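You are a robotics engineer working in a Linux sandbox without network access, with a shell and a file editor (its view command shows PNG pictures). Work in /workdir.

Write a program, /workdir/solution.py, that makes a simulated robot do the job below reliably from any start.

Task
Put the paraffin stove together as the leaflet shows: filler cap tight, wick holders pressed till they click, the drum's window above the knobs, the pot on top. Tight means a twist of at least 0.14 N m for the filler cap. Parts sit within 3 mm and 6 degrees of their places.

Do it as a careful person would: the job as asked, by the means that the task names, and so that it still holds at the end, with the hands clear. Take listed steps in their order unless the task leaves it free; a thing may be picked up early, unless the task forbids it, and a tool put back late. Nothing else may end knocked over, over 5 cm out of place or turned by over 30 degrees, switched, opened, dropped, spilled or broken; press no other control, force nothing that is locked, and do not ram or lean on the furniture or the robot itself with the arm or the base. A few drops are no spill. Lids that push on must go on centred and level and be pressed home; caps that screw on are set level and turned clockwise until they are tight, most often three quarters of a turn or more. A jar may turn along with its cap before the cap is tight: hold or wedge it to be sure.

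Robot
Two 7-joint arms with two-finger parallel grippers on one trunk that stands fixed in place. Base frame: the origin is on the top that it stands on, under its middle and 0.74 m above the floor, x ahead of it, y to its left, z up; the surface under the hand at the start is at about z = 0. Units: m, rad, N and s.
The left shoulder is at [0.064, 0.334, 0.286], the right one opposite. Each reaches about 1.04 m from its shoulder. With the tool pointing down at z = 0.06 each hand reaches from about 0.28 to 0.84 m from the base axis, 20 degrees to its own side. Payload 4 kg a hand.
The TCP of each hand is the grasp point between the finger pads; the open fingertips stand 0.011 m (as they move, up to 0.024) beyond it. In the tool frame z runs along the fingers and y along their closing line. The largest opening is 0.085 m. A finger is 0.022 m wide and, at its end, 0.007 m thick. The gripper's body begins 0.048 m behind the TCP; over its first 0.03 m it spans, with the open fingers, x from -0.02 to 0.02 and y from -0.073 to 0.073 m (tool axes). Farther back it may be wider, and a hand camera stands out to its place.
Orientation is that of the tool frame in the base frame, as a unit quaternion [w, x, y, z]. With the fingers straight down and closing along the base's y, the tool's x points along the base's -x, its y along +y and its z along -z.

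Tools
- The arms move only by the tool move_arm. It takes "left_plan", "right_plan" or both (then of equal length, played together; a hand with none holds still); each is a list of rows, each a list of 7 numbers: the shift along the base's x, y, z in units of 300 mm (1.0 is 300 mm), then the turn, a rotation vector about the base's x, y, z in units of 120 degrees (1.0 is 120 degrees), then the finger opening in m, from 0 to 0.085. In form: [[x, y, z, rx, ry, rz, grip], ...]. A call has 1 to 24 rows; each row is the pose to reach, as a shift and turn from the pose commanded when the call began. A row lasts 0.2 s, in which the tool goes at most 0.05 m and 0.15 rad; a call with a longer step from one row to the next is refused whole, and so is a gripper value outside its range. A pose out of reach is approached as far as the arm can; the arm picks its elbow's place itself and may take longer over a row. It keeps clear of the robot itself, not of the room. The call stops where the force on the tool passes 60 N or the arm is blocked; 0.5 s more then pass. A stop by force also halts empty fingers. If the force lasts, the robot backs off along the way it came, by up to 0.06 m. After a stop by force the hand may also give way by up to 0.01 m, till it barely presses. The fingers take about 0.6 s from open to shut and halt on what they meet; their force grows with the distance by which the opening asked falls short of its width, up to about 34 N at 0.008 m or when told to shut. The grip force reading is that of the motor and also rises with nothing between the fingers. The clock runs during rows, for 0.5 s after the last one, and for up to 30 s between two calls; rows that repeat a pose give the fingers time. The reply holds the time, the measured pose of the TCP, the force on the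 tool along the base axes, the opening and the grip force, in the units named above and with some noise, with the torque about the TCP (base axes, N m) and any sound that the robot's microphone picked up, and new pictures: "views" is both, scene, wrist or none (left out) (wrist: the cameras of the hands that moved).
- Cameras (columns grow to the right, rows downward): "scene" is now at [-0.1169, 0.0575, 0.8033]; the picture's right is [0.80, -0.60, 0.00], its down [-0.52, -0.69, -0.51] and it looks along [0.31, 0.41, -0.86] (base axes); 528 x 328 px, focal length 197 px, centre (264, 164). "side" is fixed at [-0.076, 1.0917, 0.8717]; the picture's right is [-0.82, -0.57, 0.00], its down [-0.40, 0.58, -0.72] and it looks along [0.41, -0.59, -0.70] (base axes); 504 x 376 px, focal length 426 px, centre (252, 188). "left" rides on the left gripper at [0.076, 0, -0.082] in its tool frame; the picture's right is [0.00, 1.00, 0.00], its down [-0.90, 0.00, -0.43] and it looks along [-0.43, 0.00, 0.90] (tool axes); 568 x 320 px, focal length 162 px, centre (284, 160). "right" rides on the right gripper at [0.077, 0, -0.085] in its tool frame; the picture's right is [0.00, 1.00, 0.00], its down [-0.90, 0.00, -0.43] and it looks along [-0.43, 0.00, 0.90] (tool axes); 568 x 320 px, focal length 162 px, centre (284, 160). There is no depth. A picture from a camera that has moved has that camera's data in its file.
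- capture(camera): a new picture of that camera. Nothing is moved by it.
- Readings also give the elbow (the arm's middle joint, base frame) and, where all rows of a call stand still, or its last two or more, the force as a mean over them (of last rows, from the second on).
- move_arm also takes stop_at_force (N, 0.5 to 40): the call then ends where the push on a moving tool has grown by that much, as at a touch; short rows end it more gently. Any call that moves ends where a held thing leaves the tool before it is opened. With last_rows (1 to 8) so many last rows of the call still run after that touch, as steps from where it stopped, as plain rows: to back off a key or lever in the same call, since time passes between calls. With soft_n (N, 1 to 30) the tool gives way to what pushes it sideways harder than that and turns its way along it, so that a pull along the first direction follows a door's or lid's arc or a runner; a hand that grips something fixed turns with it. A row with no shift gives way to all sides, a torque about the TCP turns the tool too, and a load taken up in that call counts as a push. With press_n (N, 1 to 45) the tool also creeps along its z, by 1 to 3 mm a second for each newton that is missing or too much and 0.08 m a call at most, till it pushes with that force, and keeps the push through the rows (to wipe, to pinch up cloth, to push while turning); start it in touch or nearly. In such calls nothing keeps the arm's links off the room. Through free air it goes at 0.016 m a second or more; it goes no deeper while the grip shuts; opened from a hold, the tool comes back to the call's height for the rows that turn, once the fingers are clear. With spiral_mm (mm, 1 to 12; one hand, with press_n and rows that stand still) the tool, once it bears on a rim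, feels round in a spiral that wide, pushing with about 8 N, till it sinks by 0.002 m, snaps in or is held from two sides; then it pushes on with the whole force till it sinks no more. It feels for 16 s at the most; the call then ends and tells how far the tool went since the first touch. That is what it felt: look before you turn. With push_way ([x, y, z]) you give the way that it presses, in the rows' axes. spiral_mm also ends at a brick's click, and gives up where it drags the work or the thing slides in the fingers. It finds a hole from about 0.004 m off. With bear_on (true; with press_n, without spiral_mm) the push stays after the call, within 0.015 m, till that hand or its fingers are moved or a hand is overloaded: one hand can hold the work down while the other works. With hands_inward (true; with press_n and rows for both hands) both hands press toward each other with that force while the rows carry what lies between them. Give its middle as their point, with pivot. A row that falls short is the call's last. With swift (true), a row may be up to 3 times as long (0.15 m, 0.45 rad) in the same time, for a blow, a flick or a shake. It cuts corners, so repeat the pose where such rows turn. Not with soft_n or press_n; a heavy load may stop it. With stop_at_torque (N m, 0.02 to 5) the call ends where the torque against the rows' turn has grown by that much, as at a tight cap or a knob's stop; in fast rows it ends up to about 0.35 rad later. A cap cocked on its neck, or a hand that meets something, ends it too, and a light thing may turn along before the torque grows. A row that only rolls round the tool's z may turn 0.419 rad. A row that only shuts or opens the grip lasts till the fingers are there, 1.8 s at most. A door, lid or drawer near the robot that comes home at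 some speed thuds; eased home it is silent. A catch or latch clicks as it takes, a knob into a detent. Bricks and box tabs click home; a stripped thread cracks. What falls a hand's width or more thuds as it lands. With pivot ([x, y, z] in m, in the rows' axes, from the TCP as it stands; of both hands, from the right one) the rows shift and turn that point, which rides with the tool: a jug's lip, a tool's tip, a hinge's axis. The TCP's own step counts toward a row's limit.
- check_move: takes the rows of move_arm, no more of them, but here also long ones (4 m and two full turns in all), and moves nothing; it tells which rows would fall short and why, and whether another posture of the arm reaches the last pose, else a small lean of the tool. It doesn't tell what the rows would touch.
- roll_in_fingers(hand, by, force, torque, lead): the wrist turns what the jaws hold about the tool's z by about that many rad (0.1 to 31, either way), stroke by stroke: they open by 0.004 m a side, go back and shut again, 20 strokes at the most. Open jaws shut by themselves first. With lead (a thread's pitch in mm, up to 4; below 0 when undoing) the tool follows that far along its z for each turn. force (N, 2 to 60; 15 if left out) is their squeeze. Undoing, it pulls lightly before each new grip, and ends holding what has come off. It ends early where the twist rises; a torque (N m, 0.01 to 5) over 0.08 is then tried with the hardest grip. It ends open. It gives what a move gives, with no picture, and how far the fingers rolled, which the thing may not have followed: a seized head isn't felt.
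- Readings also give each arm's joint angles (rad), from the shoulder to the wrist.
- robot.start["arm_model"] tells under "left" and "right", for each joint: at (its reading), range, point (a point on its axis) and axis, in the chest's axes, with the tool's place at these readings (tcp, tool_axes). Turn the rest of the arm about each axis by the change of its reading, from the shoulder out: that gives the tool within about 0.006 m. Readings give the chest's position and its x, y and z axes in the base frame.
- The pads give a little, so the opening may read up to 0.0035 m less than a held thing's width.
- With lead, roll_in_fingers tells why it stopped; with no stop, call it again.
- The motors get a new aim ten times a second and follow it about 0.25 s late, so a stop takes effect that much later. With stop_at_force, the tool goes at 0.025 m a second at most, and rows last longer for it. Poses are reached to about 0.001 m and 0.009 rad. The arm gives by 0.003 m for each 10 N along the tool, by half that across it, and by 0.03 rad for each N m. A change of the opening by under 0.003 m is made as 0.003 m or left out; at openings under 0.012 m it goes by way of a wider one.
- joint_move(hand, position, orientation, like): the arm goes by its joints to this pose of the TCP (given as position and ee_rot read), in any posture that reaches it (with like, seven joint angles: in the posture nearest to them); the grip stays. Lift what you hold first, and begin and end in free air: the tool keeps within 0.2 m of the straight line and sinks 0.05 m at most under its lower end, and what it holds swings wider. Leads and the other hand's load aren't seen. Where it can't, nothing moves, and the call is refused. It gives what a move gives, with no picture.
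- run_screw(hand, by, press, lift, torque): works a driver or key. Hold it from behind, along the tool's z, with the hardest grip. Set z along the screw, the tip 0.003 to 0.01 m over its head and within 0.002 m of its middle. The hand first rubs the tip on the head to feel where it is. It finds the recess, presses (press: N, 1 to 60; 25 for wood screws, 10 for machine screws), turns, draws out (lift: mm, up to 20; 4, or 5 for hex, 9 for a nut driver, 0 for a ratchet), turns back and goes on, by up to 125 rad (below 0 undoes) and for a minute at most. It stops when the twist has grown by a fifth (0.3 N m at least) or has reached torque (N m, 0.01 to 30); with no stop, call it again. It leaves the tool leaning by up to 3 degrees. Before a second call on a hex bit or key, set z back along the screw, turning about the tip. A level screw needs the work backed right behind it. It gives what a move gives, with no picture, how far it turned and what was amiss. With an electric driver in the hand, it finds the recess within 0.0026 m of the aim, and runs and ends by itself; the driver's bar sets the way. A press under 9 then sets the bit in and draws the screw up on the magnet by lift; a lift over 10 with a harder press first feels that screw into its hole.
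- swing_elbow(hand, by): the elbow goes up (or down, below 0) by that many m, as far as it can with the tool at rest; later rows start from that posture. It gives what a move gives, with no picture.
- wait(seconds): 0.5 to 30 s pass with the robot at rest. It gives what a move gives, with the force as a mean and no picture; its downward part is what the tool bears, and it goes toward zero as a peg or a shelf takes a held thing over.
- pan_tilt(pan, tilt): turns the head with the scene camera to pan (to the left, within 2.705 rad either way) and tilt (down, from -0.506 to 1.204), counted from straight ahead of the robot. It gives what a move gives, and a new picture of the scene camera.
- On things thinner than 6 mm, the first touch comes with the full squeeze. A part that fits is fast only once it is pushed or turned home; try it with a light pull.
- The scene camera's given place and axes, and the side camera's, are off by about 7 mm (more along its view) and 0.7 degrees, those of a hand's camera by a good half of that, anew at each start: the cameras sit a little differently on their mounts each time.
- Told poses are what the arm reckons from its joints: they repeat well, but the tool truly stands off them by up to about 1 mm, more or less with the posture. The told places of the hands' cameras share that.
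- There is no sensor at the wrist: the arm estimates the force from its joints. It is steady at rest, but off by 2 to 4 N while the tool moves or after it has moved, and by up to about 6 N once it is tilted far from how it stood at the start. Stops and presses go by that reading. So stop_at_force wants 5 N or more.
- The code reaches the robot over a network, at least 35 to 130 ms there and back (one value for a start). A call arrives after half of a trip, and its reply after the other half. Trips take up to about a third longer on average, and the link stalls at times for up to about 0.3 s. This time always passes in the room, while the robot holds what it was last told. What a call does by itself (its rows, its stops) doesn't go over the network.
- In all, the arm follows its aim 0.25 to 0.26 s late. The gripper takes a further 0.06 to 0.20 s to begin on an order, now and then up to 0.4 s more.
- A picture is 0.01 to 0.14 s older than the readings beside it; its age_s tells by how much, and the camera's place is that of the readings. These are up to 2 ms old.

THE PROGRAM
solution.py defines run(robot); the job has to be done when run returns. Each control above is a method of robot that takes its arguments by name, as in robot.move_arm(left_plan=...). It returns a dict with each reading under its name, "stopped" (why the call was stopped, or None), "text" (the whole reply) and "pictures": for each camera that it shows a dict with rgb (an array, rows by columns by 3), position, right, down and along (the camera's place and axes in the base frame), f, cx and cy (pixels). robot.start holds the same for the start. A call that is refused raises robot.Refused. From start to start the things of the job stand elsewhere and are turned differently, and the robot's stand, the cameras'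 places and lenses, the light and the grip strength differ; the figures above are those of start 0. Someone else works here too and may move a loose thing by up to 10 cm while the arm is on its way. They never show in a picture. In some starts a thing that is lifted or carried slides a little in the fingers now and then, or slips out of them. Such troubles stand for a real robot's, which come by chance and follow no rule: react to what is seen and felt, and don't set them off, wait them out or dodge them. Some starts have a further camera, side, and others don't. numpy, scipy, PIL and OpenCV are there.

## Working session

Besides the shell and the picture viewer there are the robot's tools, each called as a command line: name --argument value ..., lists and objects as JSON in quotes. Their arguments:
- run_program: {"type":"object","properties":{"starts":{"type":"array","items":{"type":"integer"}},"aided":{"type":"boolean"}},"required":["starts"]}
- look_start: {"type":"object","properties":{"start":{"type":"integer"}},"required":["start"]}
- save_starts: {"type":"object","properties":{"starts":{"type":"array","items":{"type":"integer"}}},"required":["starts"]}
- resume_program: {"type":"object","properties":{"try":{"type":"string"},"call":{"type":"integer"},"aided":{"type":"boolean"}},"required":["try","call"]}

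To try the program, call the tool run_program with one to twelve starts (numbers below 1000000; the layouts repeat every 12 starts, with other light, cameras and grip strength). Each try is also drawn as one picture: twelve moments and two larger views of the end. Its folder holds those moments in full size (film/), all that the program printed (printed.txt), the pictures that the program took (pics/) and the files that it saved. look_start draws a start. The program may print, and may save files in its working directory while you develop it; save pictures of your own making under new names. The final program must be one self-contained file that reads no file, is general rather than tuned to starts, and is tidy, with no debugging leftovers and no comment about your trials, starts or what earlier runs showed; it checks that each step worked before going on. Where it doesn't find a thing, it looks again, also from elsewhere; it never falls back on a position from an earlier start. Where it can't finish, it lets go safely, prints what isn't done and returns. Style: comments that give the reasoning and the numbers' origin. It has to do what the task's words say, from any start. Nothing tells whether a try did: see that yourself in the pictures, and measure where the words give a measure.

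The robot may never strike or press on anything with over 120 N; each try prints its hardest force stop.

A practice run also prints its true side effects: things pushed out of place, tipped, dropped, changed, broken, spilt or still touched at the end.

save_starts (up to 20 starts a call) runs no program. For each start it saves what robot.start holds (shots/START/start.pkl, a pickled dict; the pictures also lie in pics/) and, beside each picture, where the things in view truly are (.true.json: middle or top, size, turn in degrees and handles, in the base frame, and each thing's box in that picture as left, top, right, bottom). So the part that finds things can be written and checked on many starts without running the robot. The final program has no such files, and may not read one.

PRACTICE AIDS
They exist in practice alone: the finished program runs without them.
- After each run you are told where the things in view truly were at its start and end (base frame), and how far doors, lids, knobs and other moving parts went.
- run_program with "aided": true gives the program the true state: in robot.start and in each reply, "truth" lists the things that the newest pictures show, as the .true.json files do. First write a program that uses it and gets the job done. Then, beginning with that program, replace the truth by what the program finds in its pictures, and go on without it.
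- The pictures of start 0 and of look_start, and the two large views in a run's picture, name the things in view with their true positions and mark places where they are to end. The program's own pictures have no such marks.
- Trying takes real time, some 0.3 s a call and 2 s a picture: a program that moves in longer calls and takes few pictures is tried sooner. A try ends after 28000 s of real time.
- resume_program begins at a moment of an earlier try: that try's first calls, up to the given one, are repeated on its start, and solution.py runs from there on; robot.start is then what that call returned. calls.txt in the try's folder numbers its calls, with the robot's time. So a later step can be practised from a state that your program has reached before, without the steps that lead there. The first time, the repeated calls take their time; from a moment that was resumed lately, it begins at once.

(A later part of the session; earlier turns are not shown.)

```bash
cd /workdir; cat src/b_arm.py
```

```text
# ---------------------------------------------------------------- arms

UPPER_ARM, FOREARM, HAND = 0.421, 0.3145, 0.3095      # from robot.start["arm_model"]
OPEN = 0.085        # the fingers' largest opening
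HOVER = 0.065       # so far over its grasp the fingers are clear of any part
ROW_SHIFT, ROW_TURN = 0.04, 0.12        # four fifths of what move_arm allows a row
YAWS = rad(np.arange(0, 360, 10))


def facing(yaw, lean):
    """The tool pointing down, camera toward -x, leant about its closing line, then turned.

    A lean below zero lifts the camera over what the fingers hold.
    """
    return upright((0, 0, 0), yaw) @ pose(turn=(0, np.pi - lean, 0))


def raised(T, height):
    T = np.array(T)
    T[..., 2, 3] += height
    return T


def turned_by(axes, *angles):
    """Rotation matrices for arrays of angles about the moving axes."""
    matrices = Rotation.from_euler(axes, np.reshape(angles, (len(axes), -1)).T).as_matrix()
    return matrices.reshape(np.shape(angles[0]) + (3, 3))


def eased(length):
    """Shares of a way of so many full rows, with a soft start and end so that a load is not jerked."""
    n = int(np.ceil(length))
    steps = np.array([0.35, 0.7] + [1.0] * (n - 2) + [0.7, 0.35] if length > 0.6 else [1.0])
    return np.cumsum(steps) / steps.sum()


def line(a, b, step=ROW_SHIFT):
    """Poses on the straight way from a to b, a row apart."""
    shift, turn = b[:3, 3] - a[:3, 3], turn_of(b @ inv(a))
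    return [pose(a[:3, 3] + t * shift, t * turn) @ pose(turn=turn_of(a))
            for t in eased(max(norm(shift) / step, norm(turn) / ROW_TURN))]


def hand_points(gap):
    """Points over the fingers, the palm, the camera and the wrist, in the tool frame."""
    camera = [((0.035, -0.03, -0.125), (0.105, 0.03, -0.066))]      # a box round its told place
    points = []
    for low, high in np.vstack([finger_boxes(gap), camera]):
        box = grid(*[np.linspace(a, b, 2 + int((b - a) / 0.018)) for a, b in zip(low, high)])
        points.append(box[((box == low) | (box == high))[:, :2].any(1) | (box[:, 2] == high[2])])
    ring = 0.047 * radial(np.arange(10) * np.pi / 5)
    return np.vstack(points + [ring - z * UP for z in np.linspace(0.13, HAND + 0.04, 7)])


def body_points(thing):
    """Points round a thing's foot, middle and top, in its own frame."""
    ring = thing.shape.radius * radial(np.arange(16) * np.pi / 8)
    return np.vstack([k * ring + z * thing.shape.height * UP for k, z in ((0.5, 0), (1, 0), (1, 0.5), (1, 1))])


class Hand:
    """One arm: its readings, its camera's mount, a model of its reach and its moves."""

    def __init__(self, robot, name):
        start = robot.start
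        self.robot, self.name = robot, name
        self.side = 1 if name == "right" else -1
        self.mirror = np.where(np.arange(7) % 2, 1, self.side)      # the left arm's odd joints count the other way
        self.shoulder = np.add(start["arm_model"][name]["point"][1], start["chest position"])
        self.read(start)
        self.mount = inv(self.pose) @ told_pose(start["pictures"][name])
        self.calibrated = False
        self.order, self.held = OPEN, None      # the opening last asked for; the thing in the fingers
        self.parking = self.easy(-self.side * rad(60), 0.45)        # out to its own side

    def easy(self, azimuth, reach):
        """A tool pose so far from the shoulder, over everything on the table and with the wrist untwisted."""
        return pose(self.shoulder * [1, 1, 0] + reach * radial(azimuth) + 0.36 * UP) @ facing(azimuth + np.pi, 0)

    def read(self, reply):
        w, x, y, z = reply[self.name + "_ee_rot"]
        self.pose = pose(reply[self.name + "_position"], Rotation.from_quat([x, y, z, w]).as_rotvec())
        self.gap, self.torque = reply[self.name + "_finger_gap"], reply[self.name + "_ft_torque"][2]
        self.joints, self.elbow = np.array(reply[self.name + "_joint angles"]), reply[self.name + "_elbow"]
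        self.reply = reply

    def call(self, tool, **arguments):
        try:
            return getattr(self.robot, tool)(**arguments)
        except self.robot.Refused as refusal:
            raise Trouble(f"{tool} was refused: {refusal}") from refusal

    def view(self):
        return View(self.call("capture", camera=self.name)["pictures"][self.name], self)

    def posture(self, T):
        """The elbow, the wrist and the joint angles for tool poses, with the elbow as high as it goes."""
        wrist = T[..., :3, 3] - HAND * T[..., :3, 2]
        v = wrist - self.shoulder
        reach, azimuth = norm(v, axis=-1), np.arctan2(v[..., 1], v[..., 0])
        stoop = np.arccos(v[..., 2] / reach) - np.arccos(
            np.clip((UPPER_ARM ** 2 + reach ** 2 - FOREARM ** 2) / (2 * UPPER_ARM * reach), -1, 1))
        upper = UPPER_ARM * turned_by("ZY", azimuth, stoop)[..., 2]
        dip = np.arctan2(((v - upper) * radial(azimuth)).sum(-1), (v - upper)[..., 2])
        R = np.swapaxes(turned_by("ZY", azimuth, dip), -1, -2) @ T[..., :3, :3]     # the tool on the forearm
        roll, twist = np.arctan2(R[..., 1, 2], R[..., 0, 2]), np.arctan2(R[..., 2, 1], R[..., 2, 0])
        bend = np.arccos(np.clip(R[..., 2, 2], -1, 1))
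        joints = [azimuth, stoop, 0 * stoop, (dip - stoop) % (2 * np.pi), -roll, bend, twist]
        return self.shoulder + upper, wrist, np.stack(joints, -1) * self.mirror

    def forward(self, joints):
        """The tool poses for joint angles of that posture."""
        azimuth, stoop, _, flex, roll, bend, twist = (joints * self.mirror).T
        upper, forearm = turned_by("ZY", azimuth, stoop), turned_by("ZY", azimuth, stoop + flex)
        T = np.tile(np.eye(4), (len(joints), 1, 1))
        T[:, :3, :3] = forearm @ turned_by("ZYZ", -roll, bend, np.pi - twist)
        T[:, :3, 3] = self.shoulder + UPPER_ARM * upper[..., 2] + FOREARM * forearm[..., 2] + HAND * T[:, :3, 2]
        return T

    def sweep(self, a, b, hump):
        """Poses from a to b at an even rate in all joints, which keeps in their ranges; `hump` raises the middle."""
        ends = self.posture(np.array([a, b]))[2]
        ends[0, 6] = self.side * self.twist() + wrap(ends[0, 6] - self.side * self.twist())

        def poses(t):
            return raised(self.forward(ends[0] + t[:, None] * (ends[1] - ends[0])), hump * np.sin(np.pi * t))

        t = np.linspace(0, 1, 41)
        fine = poses(t)
        turns = Rotation.from_matrix((fine[1:] @ inv(fine[:-1]))[:, :3, :3]).magnitude()
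        shifts = norm(np.diff(fine[:, :3, 3], axis=0), axis=1)
        rows = np.r_[0, np.cumsum(np.maximum(shifts / ROW_SHIFT, turns / ROW_TURN))]
        return poses(np.interp(eased(rows[-1]) * rows[-1], rows, t))

    def twist(self, T=None):
        """The wrist's twist, 0 with the camera outward, for tool poses; or now, as the last joint stands."""
        if T is not None:
            return self.side * self.posture(T)[2][..., 6]
        joint = self.side * self.joints[6]
        return joint + wrap(self.twist(self.pose) - joint)

    def strain(self, T):
        """How near tool poses come to the arm's limits: 0 at ease, about 9 at the last usable pose.

        By the joints' ranges the wrist can be 0.244 to 0.735 m from the shoulder, bend by 2.04
        and twist by 3.05 rad.  If it gets straight, or bends far to the side, it may flip over.
        With the first joint at 1.76 rad it has to squeeze past the mast.
        """
        _, wrist, joints = self.posture(T)
        reach, (roll, bend, twist) = norm(wrist - self.shoulder, axis=-1), joints[..., 4:].T
        excess = [(reach - 0.69) / 0.01, (0.285 - reach) / 0.01, (bend - 1.65) / 0.1, (0.3 - bend) / 0.08,
                  (np.abs(roll) - 1.0) / 0.17, (np.abs(twist) - 2.0) / 0.25, (joints[..., 0] - 1.52) / 0.1]
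        return (np.maximum(excess, 0) ** 2).sum(0) + 0.05 * twist ** 2

    def raise_elbow(self):
        """Rows let the elbow drift aside; near the shoulder that would wind the first joint up to its end."""
        if self.posture(self.pose)[0][2] - self.elbow[2] > 0.005:
            before = self.joints  #DEV
            self.read(self.call("swing_elbow", hand=self.name, by=0.4))
            log("swing", np.round(before, 1), np.round(self.joints, 1), np.round(self.posture(self.pose)[2], 1), quiet=True)  #DEV

    def wound_up(self):
        """Whether the joints are so far off the planned posture that they will not come back by themselves."""
        return np.abs(wrap(self.joints - self.posture(self.pose)[2])).max() > 1.4

    def unwind(self):
        """Rises, and goes by the joints to the planned posture at the parking place, or just higher up."""
        log("UNWIND", np.round(self.joints, 1), np.round(self.posture(self.pose)[2], 1))  #DEV
        self.rise(np.clip(0.4 - self.pose[2, 3], 0, 0.25))
        for goal in (self.parking, raised(self.pose, 0.05)):
            x, y, z, w = Rotation.from_matrix(goal[:3, :3]).as_quat()
            if self.wound_up() and self.pose[2, 3] > 0.2:       # the tool may sink by 0.05 m on that way
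                with suppress(Trouble):
                    self.read(self.call("joint_move", hand=self.name, position=goal[:3, 3].tolist(),
                                        orientation=[w, x, y, z], like=self.posture(goal)[2].tolist()))
        log("  now", np.round(self.joints, 1), np.round(self.posture(self.pose)[2], 1))  #DEV

    def rows(self, poses):
        """The rows of move_arm for poses: it counts from the present pose, in units of 0.3 m and 120 degrees."""
        return [[*((T[:3, 3] - self.pose[:3, 3]) / 0.3).tolist(),
                 *(turn_of(T @ inv(self.pose)) / rad(120)).tolist(), float(self.order)] for T in poses]

    def reaches(self, T):
        reply = self.call("check_move", **{self.name + "_plan": self.rows([T])})
        return self.name + " hand would fall short" not in reply

    def move(self, poses, gap=None, rest=1, **options):
        """Goes through the poses, in calls of up to 24 rows; returns why it was stopped, if it was.

        The last pose is repeated `rest` times, as the arm follows late.  Fingers that have shut
        to half their load's width have lost it.
        """
        self.order = self.order if gap is None else gap
        poses = list(poses)
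        while poses:
            turns = np.cumsum([norm(turn_of(b @ inv(a))) for a, b in zip([self.pose] + poses, poses)])
            n = max(1, min(24 - rest, int(np.sum(turns < 2.2))))      # in longer turns the elbow drifts too far
            chunk, poses = poses[:n], poses[n:]
            self.read(self.call("move_arm", **{self.name + "_plan": self.rows(chunk + chunk[-1:] * rest)}, **options))
            log_move(self, chunk[-1], options)  #DEV
            if self.held and self.gap < 0.5 * GRIPS[self.held.kind].width:
                part, self.held = self.held, None
                part.attach(None)
                part.pose = upright(part.place * [1, 1, 0], yaw_of(part.pose))
                raise Trouble(f"the {part.kind} slipped out of the fingers")
            if self.reply["stopped"] or poses and norm(self.pose[:3, 3] - chunk[-1][:3, 3]) > 0.008:
                return self.reply["stopped"] or "the arm fell short"
            if poses:
                self.raise_elbow()
        return None

    def grip(self, gap):
        self.move([self.pose], gap, rest=0)

    def rise(self, height=HOVER, step=ROW_SHIFT):
        self.move(line(self.pose, raised(self.pose, height), step))

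    def shift(self, goal):
        """Goes straight to a pose.  A second go takes out what friction, or a press before, left over."""
        self.move(line(self.pose, goal))
        if 0.0007 < norm(self.pose[:3, 3] - goal[:3, 3]) < 0.02:
            self.move([goal])
        if norm(self.pose[:3, 3] - goal[:3, 3]) > 0.008:
            raise Trouble(f"the {self.name} hand did not get where it was sent")

    def lower(self, goal):
        """Goes gently toward a pose till it touches; returns the height left.

        The force reading wanders by up to 6 N in motion, so a touch is 12 N.
        """
        self.move(line(self.pose, goal, 0.005), stop_at_force=12)
        return self.pose[2, 3] - goal[2, 3]


# ---------------------------------------------------------------- planning

class Room:
    """The things, what else stands on the table, and what poses and ways cost among them."""

    CELL, CORNER, SIZE = 0.01, np.array([-0.5, -1.2, 0.0]), (181, 241, 41)     # a map of all that the arms reach
    TALLEST = 0.30      # what is not seen to be free counts as a little taller than the leaflet

    def __init__(self, hands):
        self.hands, self.things, self.failures = hands, [], []
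        self.heights = np.full(self.SIZE[:2], self.TALLEST)
        self.cells = grid(*map(np.arange, self.SIZE[:2]), [0]).reshape(*self.SIZE[:2], 3) * self.CELL + self.CORNER
        self.carve([])

    def carve(self, views):
        """Lowers the height map wherever a picture shows table or tray behind it."""
        for view in views:
            ground = np.maximum(view.colour("table"), view.colour("tray"))
            ground = cv2.morphologyEx(ground, cv2.MORPH_CLOSE, np.ones((3, 3)))
            # Small patches are drawings on the leaflet; the erosion allows for the camera's error.
            _, labels, stats, _ = cv2.connectedComponentsWithStats(cv2.erode(ground, np.ones((5, 5))).astype(np.uint8))
            ground = ((labels > 0) & (stats[labels, cv2.CC_STAT_AREA] > 2500)).astype(np.float32)
            for z in np.arange(0, self.TALLEST, 0.02):
                free = sample(ground, view.project(self.cells + z * UP)) > 0.5
                self.heights[free] = np.minimum(self.heights[free], z)
        for thing in self.things:       # these have their own models, and will move
            if thing.parent is None:
                at_foot = apply(inv(thing.pose), self.cells + (thing.place[2] + 0.004) * UP)
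                self.heights[(thing.shape.distance(at_foot) < 0.05) | (norm(at_foot, axis=-1) < 0.07)] = 0
        solid = np.arange(self.SIZE[2]) * self.CELL < self.heights[..., None] - 0.015
        self.gaps = distance_transform_edt(~solid).astype(np.float32) * self.CELL - self.CELL

    def posts(self, hand, parked):
        """What this hand must keep off of the robot, as (end, end, radius): mast, shoulders and the other arm."""
        posts = [(np.zeros(3), 0.9 * UP, 0.04)]
        for h in self.hands:
            posts.append((h.shoulder * [1, 1, 0], h.shoulder, 0.055))
            if h is not hand:
                T = h.parking if parked else h.pose
                elbow, wrist = h.posture(T)[:2]
                posts += [(h.shoulder, elbow, 0.06), (elbow, wrist, 0.08), (wrist, T[:3, 3], 0.12)]
        return posts

    def clearance(self, hand, poses, own, skip=None, parked=True):
        """For each tool pose, the least distance of its points `own` from anything but `skip`."""
        points = np.einsum("nij,pj->npi", poses[:, :3, :3], own) + poses[:, None, :3, 3]
        index = np.clip(np.round((points - self.CORNER) / self.CELL).astype(int), 0, np.array(self.SIZE) - 1)
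        gaps = np.minimum(self.gaps[index[..., 0], index[..., 1], index[..., 2]], points[..., 2] - 0.002)
        for thing in self.things:
            if thing is not skip and not isinstance(thing.parent, Hand):
                local = apply(inv(thing.pose), points)
                near = norm(local - thing.shape.height / 2 * UP, axis=-1) < thing.shape.radius + 0.08
                gaps[near] = np.minimum(gaps[near], thing.shape.distance(local[near]))
        elbow, wrist = hand.posture(poses)[:2]
        forearm = elbow[:, None] + np.linspace(0, 1, 5)[:, None] * (wrist - elbow)[:, None]
        least = gaps.min(1)
        for a, b, radius in self.posts(hand, parked):
            for some, girth in ((points[:, ::2], 0.0), (forearm, 0.045)):
                t = np.clip((some - a) @ (b - a) / ((b - a) @ (b - a)), 0, 1)
                least = np.minimum(least, norm(some - a - t[..., None] * (b - a), axis=-1).min(1) - radius - girth)
        return least

    def cost(self, hand, poses, gap, lift=0.0, want=0.012, skip=None):
        """What tool poses cost that are reached from `lift` above; over about 12 they are no good.

        That is the arm's strain, and up to 12 more as the clearance shrinks from `want` to nothing.
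        """
        flat = poses.reshape(-1, 4, 4)
        cost = np.maximum(hand.strain(flat), hand.strain(raised(flat, lift)))
        for name, T in self.failures:       # what failed is tried again only for want of anything else
            alike = (norm(flat[:, :2, 3] - T[:2, 3], axis=1) < 0.03) & (norm(flat - T, axis=(1, 2)) < 0.5)
            cost += 4 * alike * (name == hand.name)
        usable = cost < 25
        if usable.any():
            gaps = np.min([self.clearance(hand, raised(flat[usable], z), hand_points(gap), skip) for z in {0, lift}], 0)
            cost[usable] += (3.5 * np.maximum(1 - gaps / want, 0)) ** 2 + 30 * (gaps < 0)
        return np.where(usable, cost, cost + 100).reshape(poses.shape[:-2])

    def way(self, hand, start, goal, own, needed):
        """The cost and the poses of a way up, across and down, as low as is safe.

        It costs 50 if the points `own` come nearer to anything than is `needed`.
        """
        ends, best = np.array([start, goal]), None
        for cruise in (0, 0.15, 0.175, 0.20, 0.24, 0.28, 0.32, 0.36, 0.41):
            first, last = (raised(T, max(cruise - T[2, 3], 0)) for T in ends)
            climb = first[2, 3] - start[2, 3] + last[2, 3] - goal[2, 3]
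            for hump in (0, 0.05, 0.12):
                cost = 6 * climb + 14 * hump
                if cruise and not climb or best and best[0] < cost:
                    continue
                poses = np.vstack([[first], hand.sweep(first, last, hump)[:-1], [last]])
                cost += max(hand.strain(poses).max() - hand.strain(ends).max(), 0)
                least = self.clearance(hand, poses, own, parked=False).min()
                cost += (3.5 * max(1 - least / 0.03, 0)) ** 2 + 50 * (least < needed)
                # A long way had better pass over drum and pot (0.116 m), wherever someone may have put them.
                lowest = (poses[:, 2, :3] @ own.T + poses[:, 2, 3:]).min()
                cost += 2 * (norm((start - goal)[:2, 3]) > 0.12 and lowest < 0.125)
                if best is None or cost < best[0]:
                    legs = [line(a, b) if norm(a - b) > 1e-6 else [] for a, b in ((start, first), (last, goal))]
                    best = cost, legs[0] + list(poses[1:]) + legs[1]
                    info = cruise, hump, round(float(least), 3), round(float(hand.strain(poses).max()), 1), len(best[1])  #DEV
        log("route", hand.name, round(float(best[0]), 1), info, quiet=best[0] < 4)  #DEV
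        return best

    def route(self, hand, goal, gap):
        """Poses to the goal.  Where the wrist would swing into the mast, it goes round by an easy pose."""
        own = hand_points(gap)
        if hand.held:
            own = np.vstack([own, apply(hand.held.local, body_points(hand.held))])
        # Where the hand stands close to something already, it only must not get closer.
        needed = min(0.003, self.clearance(hand, hand.pose[None], own, parked=False)[0] - 0.002)
        cost, poses = self.way(hand, hand.pose, goal, own, needed)
        for via in (hand.easy(azimuth, reach) for reach in (0.25, 0.4) for azimuth in rad([0, -45, 45])):
            if cost > 20 and hand.strain(via) < 4:
                there, on = self.way(hand, hand.pose, via, own, needed), self.way(hand, via, goal, own, needed)
                if there[0] + on[0] < cost:
                    cost, poses = there[0] + on[0], there[1] + on[1]
        if cost > 50:
            self.failures.append((hand.name, goal))
            raise Trouble(f"there is no free way for the {hand.name} hand")
        return poses

    def go(self, hand, goal, gap=None):
        """Takes the hand to a pose in free air, and leaves the arm in the planned posture."""
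        hand.raise_elbow()
        for _ in range(2):
            if hand.wound_up():
                hand.unwind()
            stopped = hand.move(self.route(hand, goal, gap or hand.gap), gap)
            hand.raise_elbow()
            if not hand.wound_up():
                break
        if stopped or norm(hand.pose[:3, 3] - goal[:3, 3]) > 0.01 or norm(turn_of(hand.pose @ inv(goal))) > 0.08:
            self.failures.append((hand.name, goal))
            raise Trouble(f"the {hand.name} hand did not get where it was sent ({stopped or 'it fell short'})")

    def lookout(self, hand, target, distance, way=-UP, twist=None):
        """The cost (over 100: none will do) and the tool pose from which the camera best sees a target.

        It is to look along `way`, with the wrist near that `twist`, or else near its present one.
        """
        poses = np.array([facing(yaw, lean) for lean in rad(np.arange(-50, 41, 10)) for yaw in YAWS])
        # The target is to lie 19 degrees above the picture's middle, clear of the fingers.
        ray = poses[:, :3, :3] @ hand.mount[:3, :3] @ [0, -0.33, 0.944]
        poses[:, :3, 3] = target - distance * ray - poses[:, :3, :3] @ hand.mount[:3, 3]
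        cost = self.cost(hand, poses, OPEN, want=0.035)
        cost += 100 * (cost > 8) + (np.arccos(np.clip(ray @ way, -1, 1)) / 0.3) ** 2
        turned = hand.twist(poses) - (hand.twist() if twist is None else twist)
        cost += (0.1 if twist is None else 1.0) * turned ** 2
        return cost.min(), poses[cost.argmin()]
```

```bash
cd /workdir; sed -n 1,380p src/c_job.py
```

```text
# ---------------------------------------------------------------- the job

class Grip:
    """How a part is taken and seated.

    The grasp point lies `height` over its foot, `aside` of its axis and `lead` beyond the TCP.
    The fingers read `width` on it and come with `opening`.  Its foot meets what it goes on
    at the height `entry` over the table, and is home at `seat`.
    """

    def __init__(self, height, lead, width, opening, entry, seat, aside=0.0):
        self.height, self.lead, self.width, self.opening = height, lead, width, opening
        self.entry, self.seat, self.aside = entry, seat, aside
        self.loose = width + 0.016      # the opening that lets go of it

    def poses(self, leans, shallow=False):
        """Tool poses in the part's frame, by (side and lean, yaw).

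        The floor is close under a fallen part, so a shallow grip ends 0.005 m past the grasp point.
        """
        lead = finger_tip(self.width) - 0.005 if shallow else self.lead
        return np.array([[pose(self.height * UP) @ facing(yaw, lean) @ pose((0, side, -lead)) for yaw in YAWS]
                         for side in {self.aside, -self.aside} for lean in leans])


# These follow from the shapes above; the widths are up to 0.001 m less, as the pads give.
GRIPS = {
    "wick holder": Grip(0.022, 0.011, 0.031, 0.055, 0.078, 0.050),
    "filler cap": Grip(0.013, 0.0175, 0.0324, 0.054, 0.072, 0.067),     # it then screws down by 0.005
    "flame cap": Grip(0.040, 0.006, 0.0404, 0.064, 0.086, 0.055),
    "drum": Grip(0.095, 0.010, 0.003, 0.030, 0.0605, 0.050, aside=0.068),       # pinched by its wall
    "grate": Grip(0.014, 0.0125, 0.053, 0.072, 0.160, 0.151),       # the fingers wedge between its spokes
    "pot": Grip(0.084, 0.010, 0.053, 0.085, 0.173, 0.173),
}
SPINS = np.array([upright((0, 0, 0), yaw) for yaw in YAWS])
LEANS = rad([0, -10, -20, -30, -40, 10, 20])        # farther that way the camera would come down on the part
# The filler cap sinks by 0.002 m a turn, so its 0.005 m of thread take just under two and a half turns.
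PITCH, THREAD = 0.002 / (2 * np.pi), rad(890)
TIGHT = 0.2         # N m: the task's 0.14, and some more for the reading's error
# The leaflet has the filler cap and the wick holders in one step; the task names the cap first.
STEPS = ([("filler cap", NECK)] + [(kind, tube) for kind in ("wick holder", "flame cap") for tube in TUBES]
         + [(kind, np.zeros(3)) for kind in ("drum", "grate", "pot")])
TOPPLERS = ("filler cap", "wick holder", "flame cap", "pot")        # drum and grate are too wide to fall over
ONLY = None  #DEV


def slant(T):
    """What leaning tool poses cost: 1 at 18 degrees; at 7 sideways, since the fingers come straight down."""
    return (np.arccos(np.clip(-T[..., 2, 2], -1, 1)) / rad(18)) ** 2 + (T[..., 2, 1] / rad(7)) ** 2


class Job:
    """What is known of the stove and its parts, and the steps that put it together."""

    def __init__(self, robot):
        self.robot = robot
        self.hands = [Hand(robot, name) for name in ("left", "right")]
        self.room = Room(self.hands)
        self.things = self.room.things
        self.tank, self.hand, self.done, self.overviews = None, None, [], []
        self.trays, self.missing = [], [Thing(kind, np.eye(4)) for kind, _ in STEPS]
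        self.screwed = 0.0      # how far the filler cap has been turned
        self.window_seen = False

    # ------------------------------------------------ looking

    def park(self, hand):
        if norm(hand.pose[:3, 3] - hand.parking[:3, 3]) > 0.02:
            self.room.go(hand, hand.parking, OPEN)

    def use(self, hand):
        """Makes a hand the working one; the other gets out of its way."""
        if self.hand not in (None, hand):
            self.park(self.hand)
        self.hand = hand
        if not hand.calibrated:
            self.calibrate(hand)

    def look(self, target, distance, **wishes):
        """A view of the target from the working hand, by the best pose that the arm gets to."""
        for _ in range(3):
            cost, T = self.room.lookout(self.hand, target, distance, **wishes)
            log("look", np.round(target, 3), distance, round(float(cost), 1), quiet=cost < 6)  #DEV
            if cost > 100:
                break
            try:
                self.room.go(self.hand, T, OPEN)
                return self.hand.view()
            except Trouble:     # thrice, which bars that pose: there are plenty of others to look from
                self.room.failures += 3 * [(self.hand.name, T)]
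        raise Trouble("the hand can't get to where it would see")

    def head_view(self, pan):
        return View(self.hands[0].call("pan_tilt", pan=float(pan), tilt=1.0)["pictures"]["scene"])

    def calibrate(self, hand):
        """Finds how the camera really sits on the hand; it is told only to about 0.01 m.

        The tank stands still while the hand turns and sinks over it, so only one
        mount makes five views agree.  If they can't agree within 2.5 pixels, the tank
        was moved, and the older views are dropped.
        """
        tank, told = self.tank, hand.mount
        marks = np.vstack([0.06 * radial(rad([0, 90, 180, 270])), NECK, [[0, 0, 0.03]]]) + 0.05 * UP
        marks[-1, 2] = top = max(t.place[2] + t.shape.height for t in riders(tank, self.things))
        seen, blind = [], 0

        def misses(x):
            hand.mount, tank.pose = told @ pose(x[:3], x[3:6]), upright((x[6], x[7], 0), x[8])
            errors = [(v.project(apply(tank.pose, marks)) - pixels).ravel() for v, pixels in seen]
            return np.hstack(errors + [30 * x[:6]])     # a slight pull toward the told mount

        for distance, twist in [(0.30, 0.0), (0.28, 1.7), (0.17, 1.7), (0.17, -1.7), (0.28, -1.7)] * 3:
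            view = self.look(apply(tank.pose, np.array([0.025, 0, top - 0.02])), distance, twist=twist)
            if not find(tank, self.things, [view], tank.place, 0.2, sink=0.01):
                log("calibrate: tank not found"); show(view, [tank], self.things, "nocal")  #DEV
                blind += 1
                if blind > 2 + 2 * len(seen):
                    break
                continue
            fit(tank, self.things, [view], [0.004, 0.004, 0.01, 0.02, 0.02, 0.02])
            seen.append((view, view.project(apply(tank.pose, marks))))
            while True:
                result = least_squares(misses, np.r_[np.zeros(6), tank.place[:2], yaw_of(tank.pose)])
                log("calibrate", len(seen), np.round(np.abs(result.fun).max(), 2), np.round(result.x, 4), quiet=np.abs(result.fun).max() < 1)  #DEV
                if np.abs(misses(result.x)).max() < 2.5 or len(seen) == 1:
                    break
                seen.pop(0)
            self.room.carve([view])
            if len(seen) == 5:
                views = [v for v, _ in seen]
                fit(tank, self.things, views, [0.004, 0.004, 0, 0, 0, 0.02], hand)
                log("mount", np.round(hand.mount[:3, 3], 4), round(support([tank], self.things, views), 2))  #DEV
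                hand.calibrated = True
                self.overviews += views
                return
        hand.mount = told
        raise Trouble("the tank does not show clearly, or does not stand still")

    def look_round(self, near=None, wanted=None):
        """Looks for the missing parts till all, or the wanted one, are found.

        It looks on the trays, then at and round a place, then round the tank: each time from two
        sides and from 0.3 m, where a picture takes in a whole tray.
        """
        places = sorted(self.trays, key=lambda tray: 0 if near is None else norm(tray - near))
        if near is not None:
            places += [near, *(near + 0.2 * radial(rad([0, 120, 240, 60, 180, 300])))]
        for place in places + list(apply(self.tank.pose, 0.35 * radial(rad([0, 180, 60, 120, 240, 300])))):
            if not self.missing or wanted in self.things:
                return
            try:
                views = [self.look(place, 0.3, twist=twist) for twist in (-0.9, 0.9)]
            except Trouble:
                continue
            absent = set()
            # Wide parts first: a small model may fit a piece of a larger part, but not the other way round.
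            for part in sorted(self.missing, key=lambda part: -part.shape.radius):
                if part.kind not in absent and find(part, self.things + [part], views, place, 0.27):
                    self.missing.remove(part)
                    self.things.append(part)
                    part.home = part.place if part.home is None else part.home
                    log("found", part.kind, np.round(part.place, 3), round(support([part], self.things, views), 2), truth_error(part), quiet=truth_size(part) < 3)  #DEV
                else:
                    absent.add(part.kind)
            if wanted and wanted.kind in TOPPLERS:
                self.look_fallen(wanted, views, place)
            self.room.carve(views)

    def examine(self, part):
        """Measures a part closely from three sides, as it may lean or lie; tells if it shows."""
        views = []
        for side in radial(rad([0, 120, 240])):
            with suppress(Trouble):
                views.append(self.look(part.middle, 0.17, way=unit(0.6 * side - UP)))
        seen = len(views) > 1 and find_fallen(part, self.things, views, part.middle)
        for v in views: show(v, [part], self.things, "examine")  #DEV
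        log("examine", part.kind, seen, np.round(part.middle, 3), round(np.degrees(part.tilt)), round(support([part], self.things, views), 2), truth_error(part))  #DEV
        return seen

    def look_fallen(self, part, views, near):
        """Sees whether a part that was just found leans, or whether one that wasn't lies at a patch of its colour."""
        if part in self.things:
            self.examine(part)
            return
        size = part.shape.radius
        spots = colour_peaks(MARKS[part.kind][0], TRAY_FLOOR + size, 2 * size, views, 30, self.things)
        for spot in sorted(spots, key=lambda spot: norm(spot - near))[:4]:
            part.pose = pose(spot)
            if stand(part, self.things, views) and find_fallen(part, self.things + [part], views, spot):
                self.things.append(part)
                if self.examine(part):
                    self.missing.remove(part)
                    return
                self.things.remove(part)

    def find_tank(self):
        """Looks with the head for teal at the height of the tank's top, and at each such patch with a hand.

        Returns the pictures that it took on the way.
        """
        views = [View(p, next((h for h in self.hands if h.name == name), None))
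                 for name, p in self.robot.start["pictures"].items()]
        self.room.carve(views)
        for pans in ((-0.7, 0.7), (1.5, 0.5, -0.5, -1.5)):
            for hand in self.hands:
                self.park(hand)
            views += [self.head_view(pan) for pan in pans]
            self.room.carve(views)
            for place in colour_peaks("teal", 0.05, 0.18, views, 3):
                self.tank = Thing("tank", upright(place * [1, 1, 0]))
                self.things[:] = [self.tank]
                hand = min(self.hands, key=lambda h: self.room.lookout(h, place, 0.3)[0] + norm(h.shoulder - place))
                try:
                    self.use(hand)
                    return views + self.overviews
                except Trouble as trouble:
                    print(f"At a teal patch: {trouble}.")
            self.things.clear()
            views = []
        raise Trouble("the tank was not found")

    def survey(self):
        """Finds the tank, the trays round it and the parts."""
        views = self.find_tank()
        self.trays = [spot for spot in colour_peaks("tray", 0.0, 0.28, views, 4) if norm(spot - self.tank.place) < 0.7]
        log("trays", np.round(self.trays, 2)[:, :2].tolist())  #DEV
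        self.look_round()
        show_map(self)  #DEV

    def track(self, thing, view):
        """Measures a standing thing anew, and whatever else the view shows to have been moved."""
        before = thing.pose  #DEV
        seen = follow(thing, self.things, [view])
        log("track" if seen else "LOST", thing.kind, np.round(thing.place, 3), "moved", np.round(1000 * (thing.place - before[:3, 3])[:2], 1), round(support(riders(thing, self.things), self.things, [view]), 2), truth_error(thing), quiet=seen and norm(thing.place - before[:3, 3]) < 0.002)  #DEV
        show(view, [t for t in self.things if t is thing or t.parent is not None], self.things, thing.kind if seen else "lost")  #DEV
        for other in self.things:
            top = apply(other.pose, other.shape.height * UP + 0.02 * radial(rad([0, 120, 240])))
            if (other is not thing and other.parent is None and norm(view.eye - other.place) < 0.3
                    and view.shows(top, self.things).all() and not plausible(other, self.things, [view], 0.3)):
                before = other.pose
                if not (follow(other, self.things, [view]) and plausible(other, self.things, [view], 0.6)):
                    other.pose = before
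                log("  other", other.kind, np.round(1000 * (other.place - before[:3, 3])[:2], 1), truth_error(other), quiet=norm(other.pose - before) < 1e-6)  #DEV
        return seen

    def seek(self, thing):
        """Looks for a thing that is not where it was, at last also with the other hand."""
        place = thing.place * [1, 1, 0]
        smaller = [t for t in self.things if t.parent is None and t.shape.radius < thing.shape.radius < 0.03]
        other = next(hand for hand in self.hands if hand is not self.hand)
        # A small part may have been taken for a still smaller one, so these are doubted too.
        for hand, doubted in ((self.hand, [thing]), (self.hand, smaller), (other, [])):
            self.use(hand)
            if thing is self.tank:
                for offset in [np.zeros(3), *(0.15 * radial(rad([0, 120, 240])))]:
                    with suppress(Trouble):
                        if find(thing, self.things, [self.look(place + offset + 0.05 * UP, 0.3)], place, 0.2):
                            return
            else:
                self.missing += [t for t in self.things if t in doubted]
                self.things[:] = [t for t in self.things if t not in doubted]
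                self.look_round(place, thing)
                if thing in self.things:
                    return
        raise Trouble(f"the {thing.kind} was not found")

    def find_window(self, drum, side):
        """Looks round the drum from a side on till its window shows, and shows squarely enough.

        One view finds the window within about 50 degrees.  Where the arm can't get round, the window
        is supposed in the unseen part of the wall; it is looked at again on the stove.  `square` is
        the cosine of the view to the window; 0.45 gives its turn to about a degree.
        """
        views, sides, best = [], list(side + rad([0, 65, -65, 130, -130, 180])), 0
        while sides and len(views) < 9 and best < 0.45:
            side = sides.pop(0)
            target, way = drum.place + 0.07 * radial(side) + 0.06 * UP, unit(-radial(side) - 0.7 * UP)
            if views and self.room.lookout(self.hand, target, 0.17, way)[0] > 20:
                continue
            views.append(self.look(target, 0.17, way=way))
            if not self.track(drum.parent or drum, views[-1]):
                self.seek(drum.parent or drum)
                sides.insert(0, side)
                continue
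            kept = drum.pose
            found = read_window(drum, self.things, views[-1:])
            window = yaw_of(drum.pose) - np.pi / 2
            square = found * radial(window) @ unit(views[-1].eye - drum.place - 0.07 * radial(window) - 0.05 * UP)
            if square > best:
                sides, best = sides if best else list(window + rad([30, -30, 0])), square
            elif best:
                drum.pose = kept
            else:
                read_window(drum, self.things, views)
            show(views[-1], [drum], self.things, "window"); log("window", found, round(float(square), 2), round(np.degrees(yaw_of(drum.pose)), 1), truth_error(drum))  #DEV
        self.window_seen = best > 0

    # ------------------------------------------------ taking

    def seat(self, kind, where):
        """The pose in which a part is home, centred on what it goes over."""
        local = pose(where + GRIPS[kind].seat * UP)
        under = {"flame cap": "wick holder", "grate": "drum", "pot": "grate"}.get(kind)
        for rider in self.done:
            if rider.kind == under and norm(rider.local[:2, 3] - where[:2]) < 0.01:
                # Nothing centres the pot: it goes midway between the grate's middle and the tank's.
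                local[:2, 3] = rider.local[:2, 3] / (2 if kind == "pot" else 1)
        return self.tank.pose @ local

    def berth(self, part):
        """The pose in which to set a loose part down: at its home, or nearer the tray's middle if something is there.

        No hand turns a part right over, so one that is upside down is first laid on its side.
        """
        start = part.middle * [1, 1, 0] + TRAY_FLOOR * UP if part.home is None else part.home
        tray = min(self.trays, key=lambda tray: norm(tray - start), default=start)
        spots = np.linspace(start, [*tray[:2], start[2]], 20)
        others = [thing for thing in self.things if thing is not part]
        gaps = np.min([thing.shape.distance(apply(inv(thing.pose), spots + 0.01 * UP)) for thing in others], 0)
        spot = spots[np.minimum(gaps, part.shape.radius + 0.02).argmax()]
        if part.tilt > rad(135):
            return pose(spot + part.shape.radius * UP, (0, np.pi / 2, 0))
        return pose(spot)

    def plan(self, part, seat):
        """The cheapest (cost, hand, tool pose in the part's frame) to take a part and put it on its seat.

        Leaning, turning the wrist and changing hands cost a little, too.  A fallen part is taken
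        aslant, so that the hand leans about as far one way to take it as the other way to set it down.
        """
        grip, period, leans = GRIPS[part.kind], PERIOD.get(part.kind, rad(10)), LEANS
        if part.fallen:
            leans = np.outer([-1, 1], (part.tilt + np.arccos(seat[2, 2])) / 2 + span(rad(30), rad(10))).ravel()
        grasps = grip.poses(leans, part.fallen)
        take, put = part.pose @ grasps, seat @ grasps
        barred = 1e3 * (np.abs(wrap(YAWS[:, None] - YAWS, period)) > 0.01)      # the turn that the part may get
        if part.kind == "grate":        # the fingers only fit between its spokes
            barred += 1e3 * (np.abs(wrap(YAWS, period)) > 0.01)
        options = []
        for hand in self.hands:
            cost = ((self.room.cost(hand, take, grip.opening, HOVER) + slant(take) / 2)[:, :, None]
                    + (self.room.cost(hand, put, grip.width + 0.012, HOVER + 0.02, skip=part) + slant(put) / 2)[:, None]
                    + 0.15 * np.abs(hand.twist(take)[:, :, None] - hand.twist(put)[:, None, :])
                    + barred + 1.5 * (hand is not self.hand))
            row, yaw, _ = np.unravel_index(cost.argmin(), cost.shape)
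            options.append((cost.min(), hand, grasps[row, yaw]))
            log("  plan", part.kind, hand.name, round(float(cost.min()), 1), "lean", round(np.degrees(np.arccos(-grasps[row, yaw, 2, 2]))), "twist", np.round([hand.twist(take[row, yaw]), hand.twist(put[row, _])], 1), quiet=True)  #DEV
        return min(options, key=lambda option: option[0])

    def approach(self, part, planner):
        """Brings open fingers round the part in stages, seeing at each that it still stands there.

        The stages are: hovering, just over the part, and round it.  The open fingers have 0.01 m of
        room a side, so a part that is found 0.005 m off is approached anew.  The planner gives
        (cost, hand, tool pose in the part's frame, ...); its last choice is returned.
        """
        grip, choice, stage = GRIPS[part.kind], None, 0
        for _ in range(16):
            if choice is None:
                choice = planner()
                cost, hand, grasp = choice[:3]
                log("plan", part.kind, hand.name, round(float(cost), 1), "lean", round(np.degrees(np.arccos(-grasp[2, 2]))), quiet=cost < 6)  #DEV
                if cost > 45:
                    raise Trouble(f"neither hand can get at the {part.kind}")
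                self.use(hand)
                self.room.go(hand, raised(part.pose @ grasp, HOVER), grip.opening)
                stage, free = 0, hand.reaches(part.pose @ grasp)
            elif stage < 2:
                hand.shift(raised(part.pose @ grasp, (HOVER, 0.036)[stage]))
            else:
                free = hand.lower(part.pose @ grasp) < 0.003
            base = part.parent or part      # what is fixed to the tank is measured with it
            before, kept = part.pose, base.pose
            seen = self.track(base, hand.view())
            moved = norm(part.place - before[:3, 3])
            if seen and free and stage == 2 and moved < 0.004:
                base.pose = kept        # measured from above it is surer than from between the fingers
```

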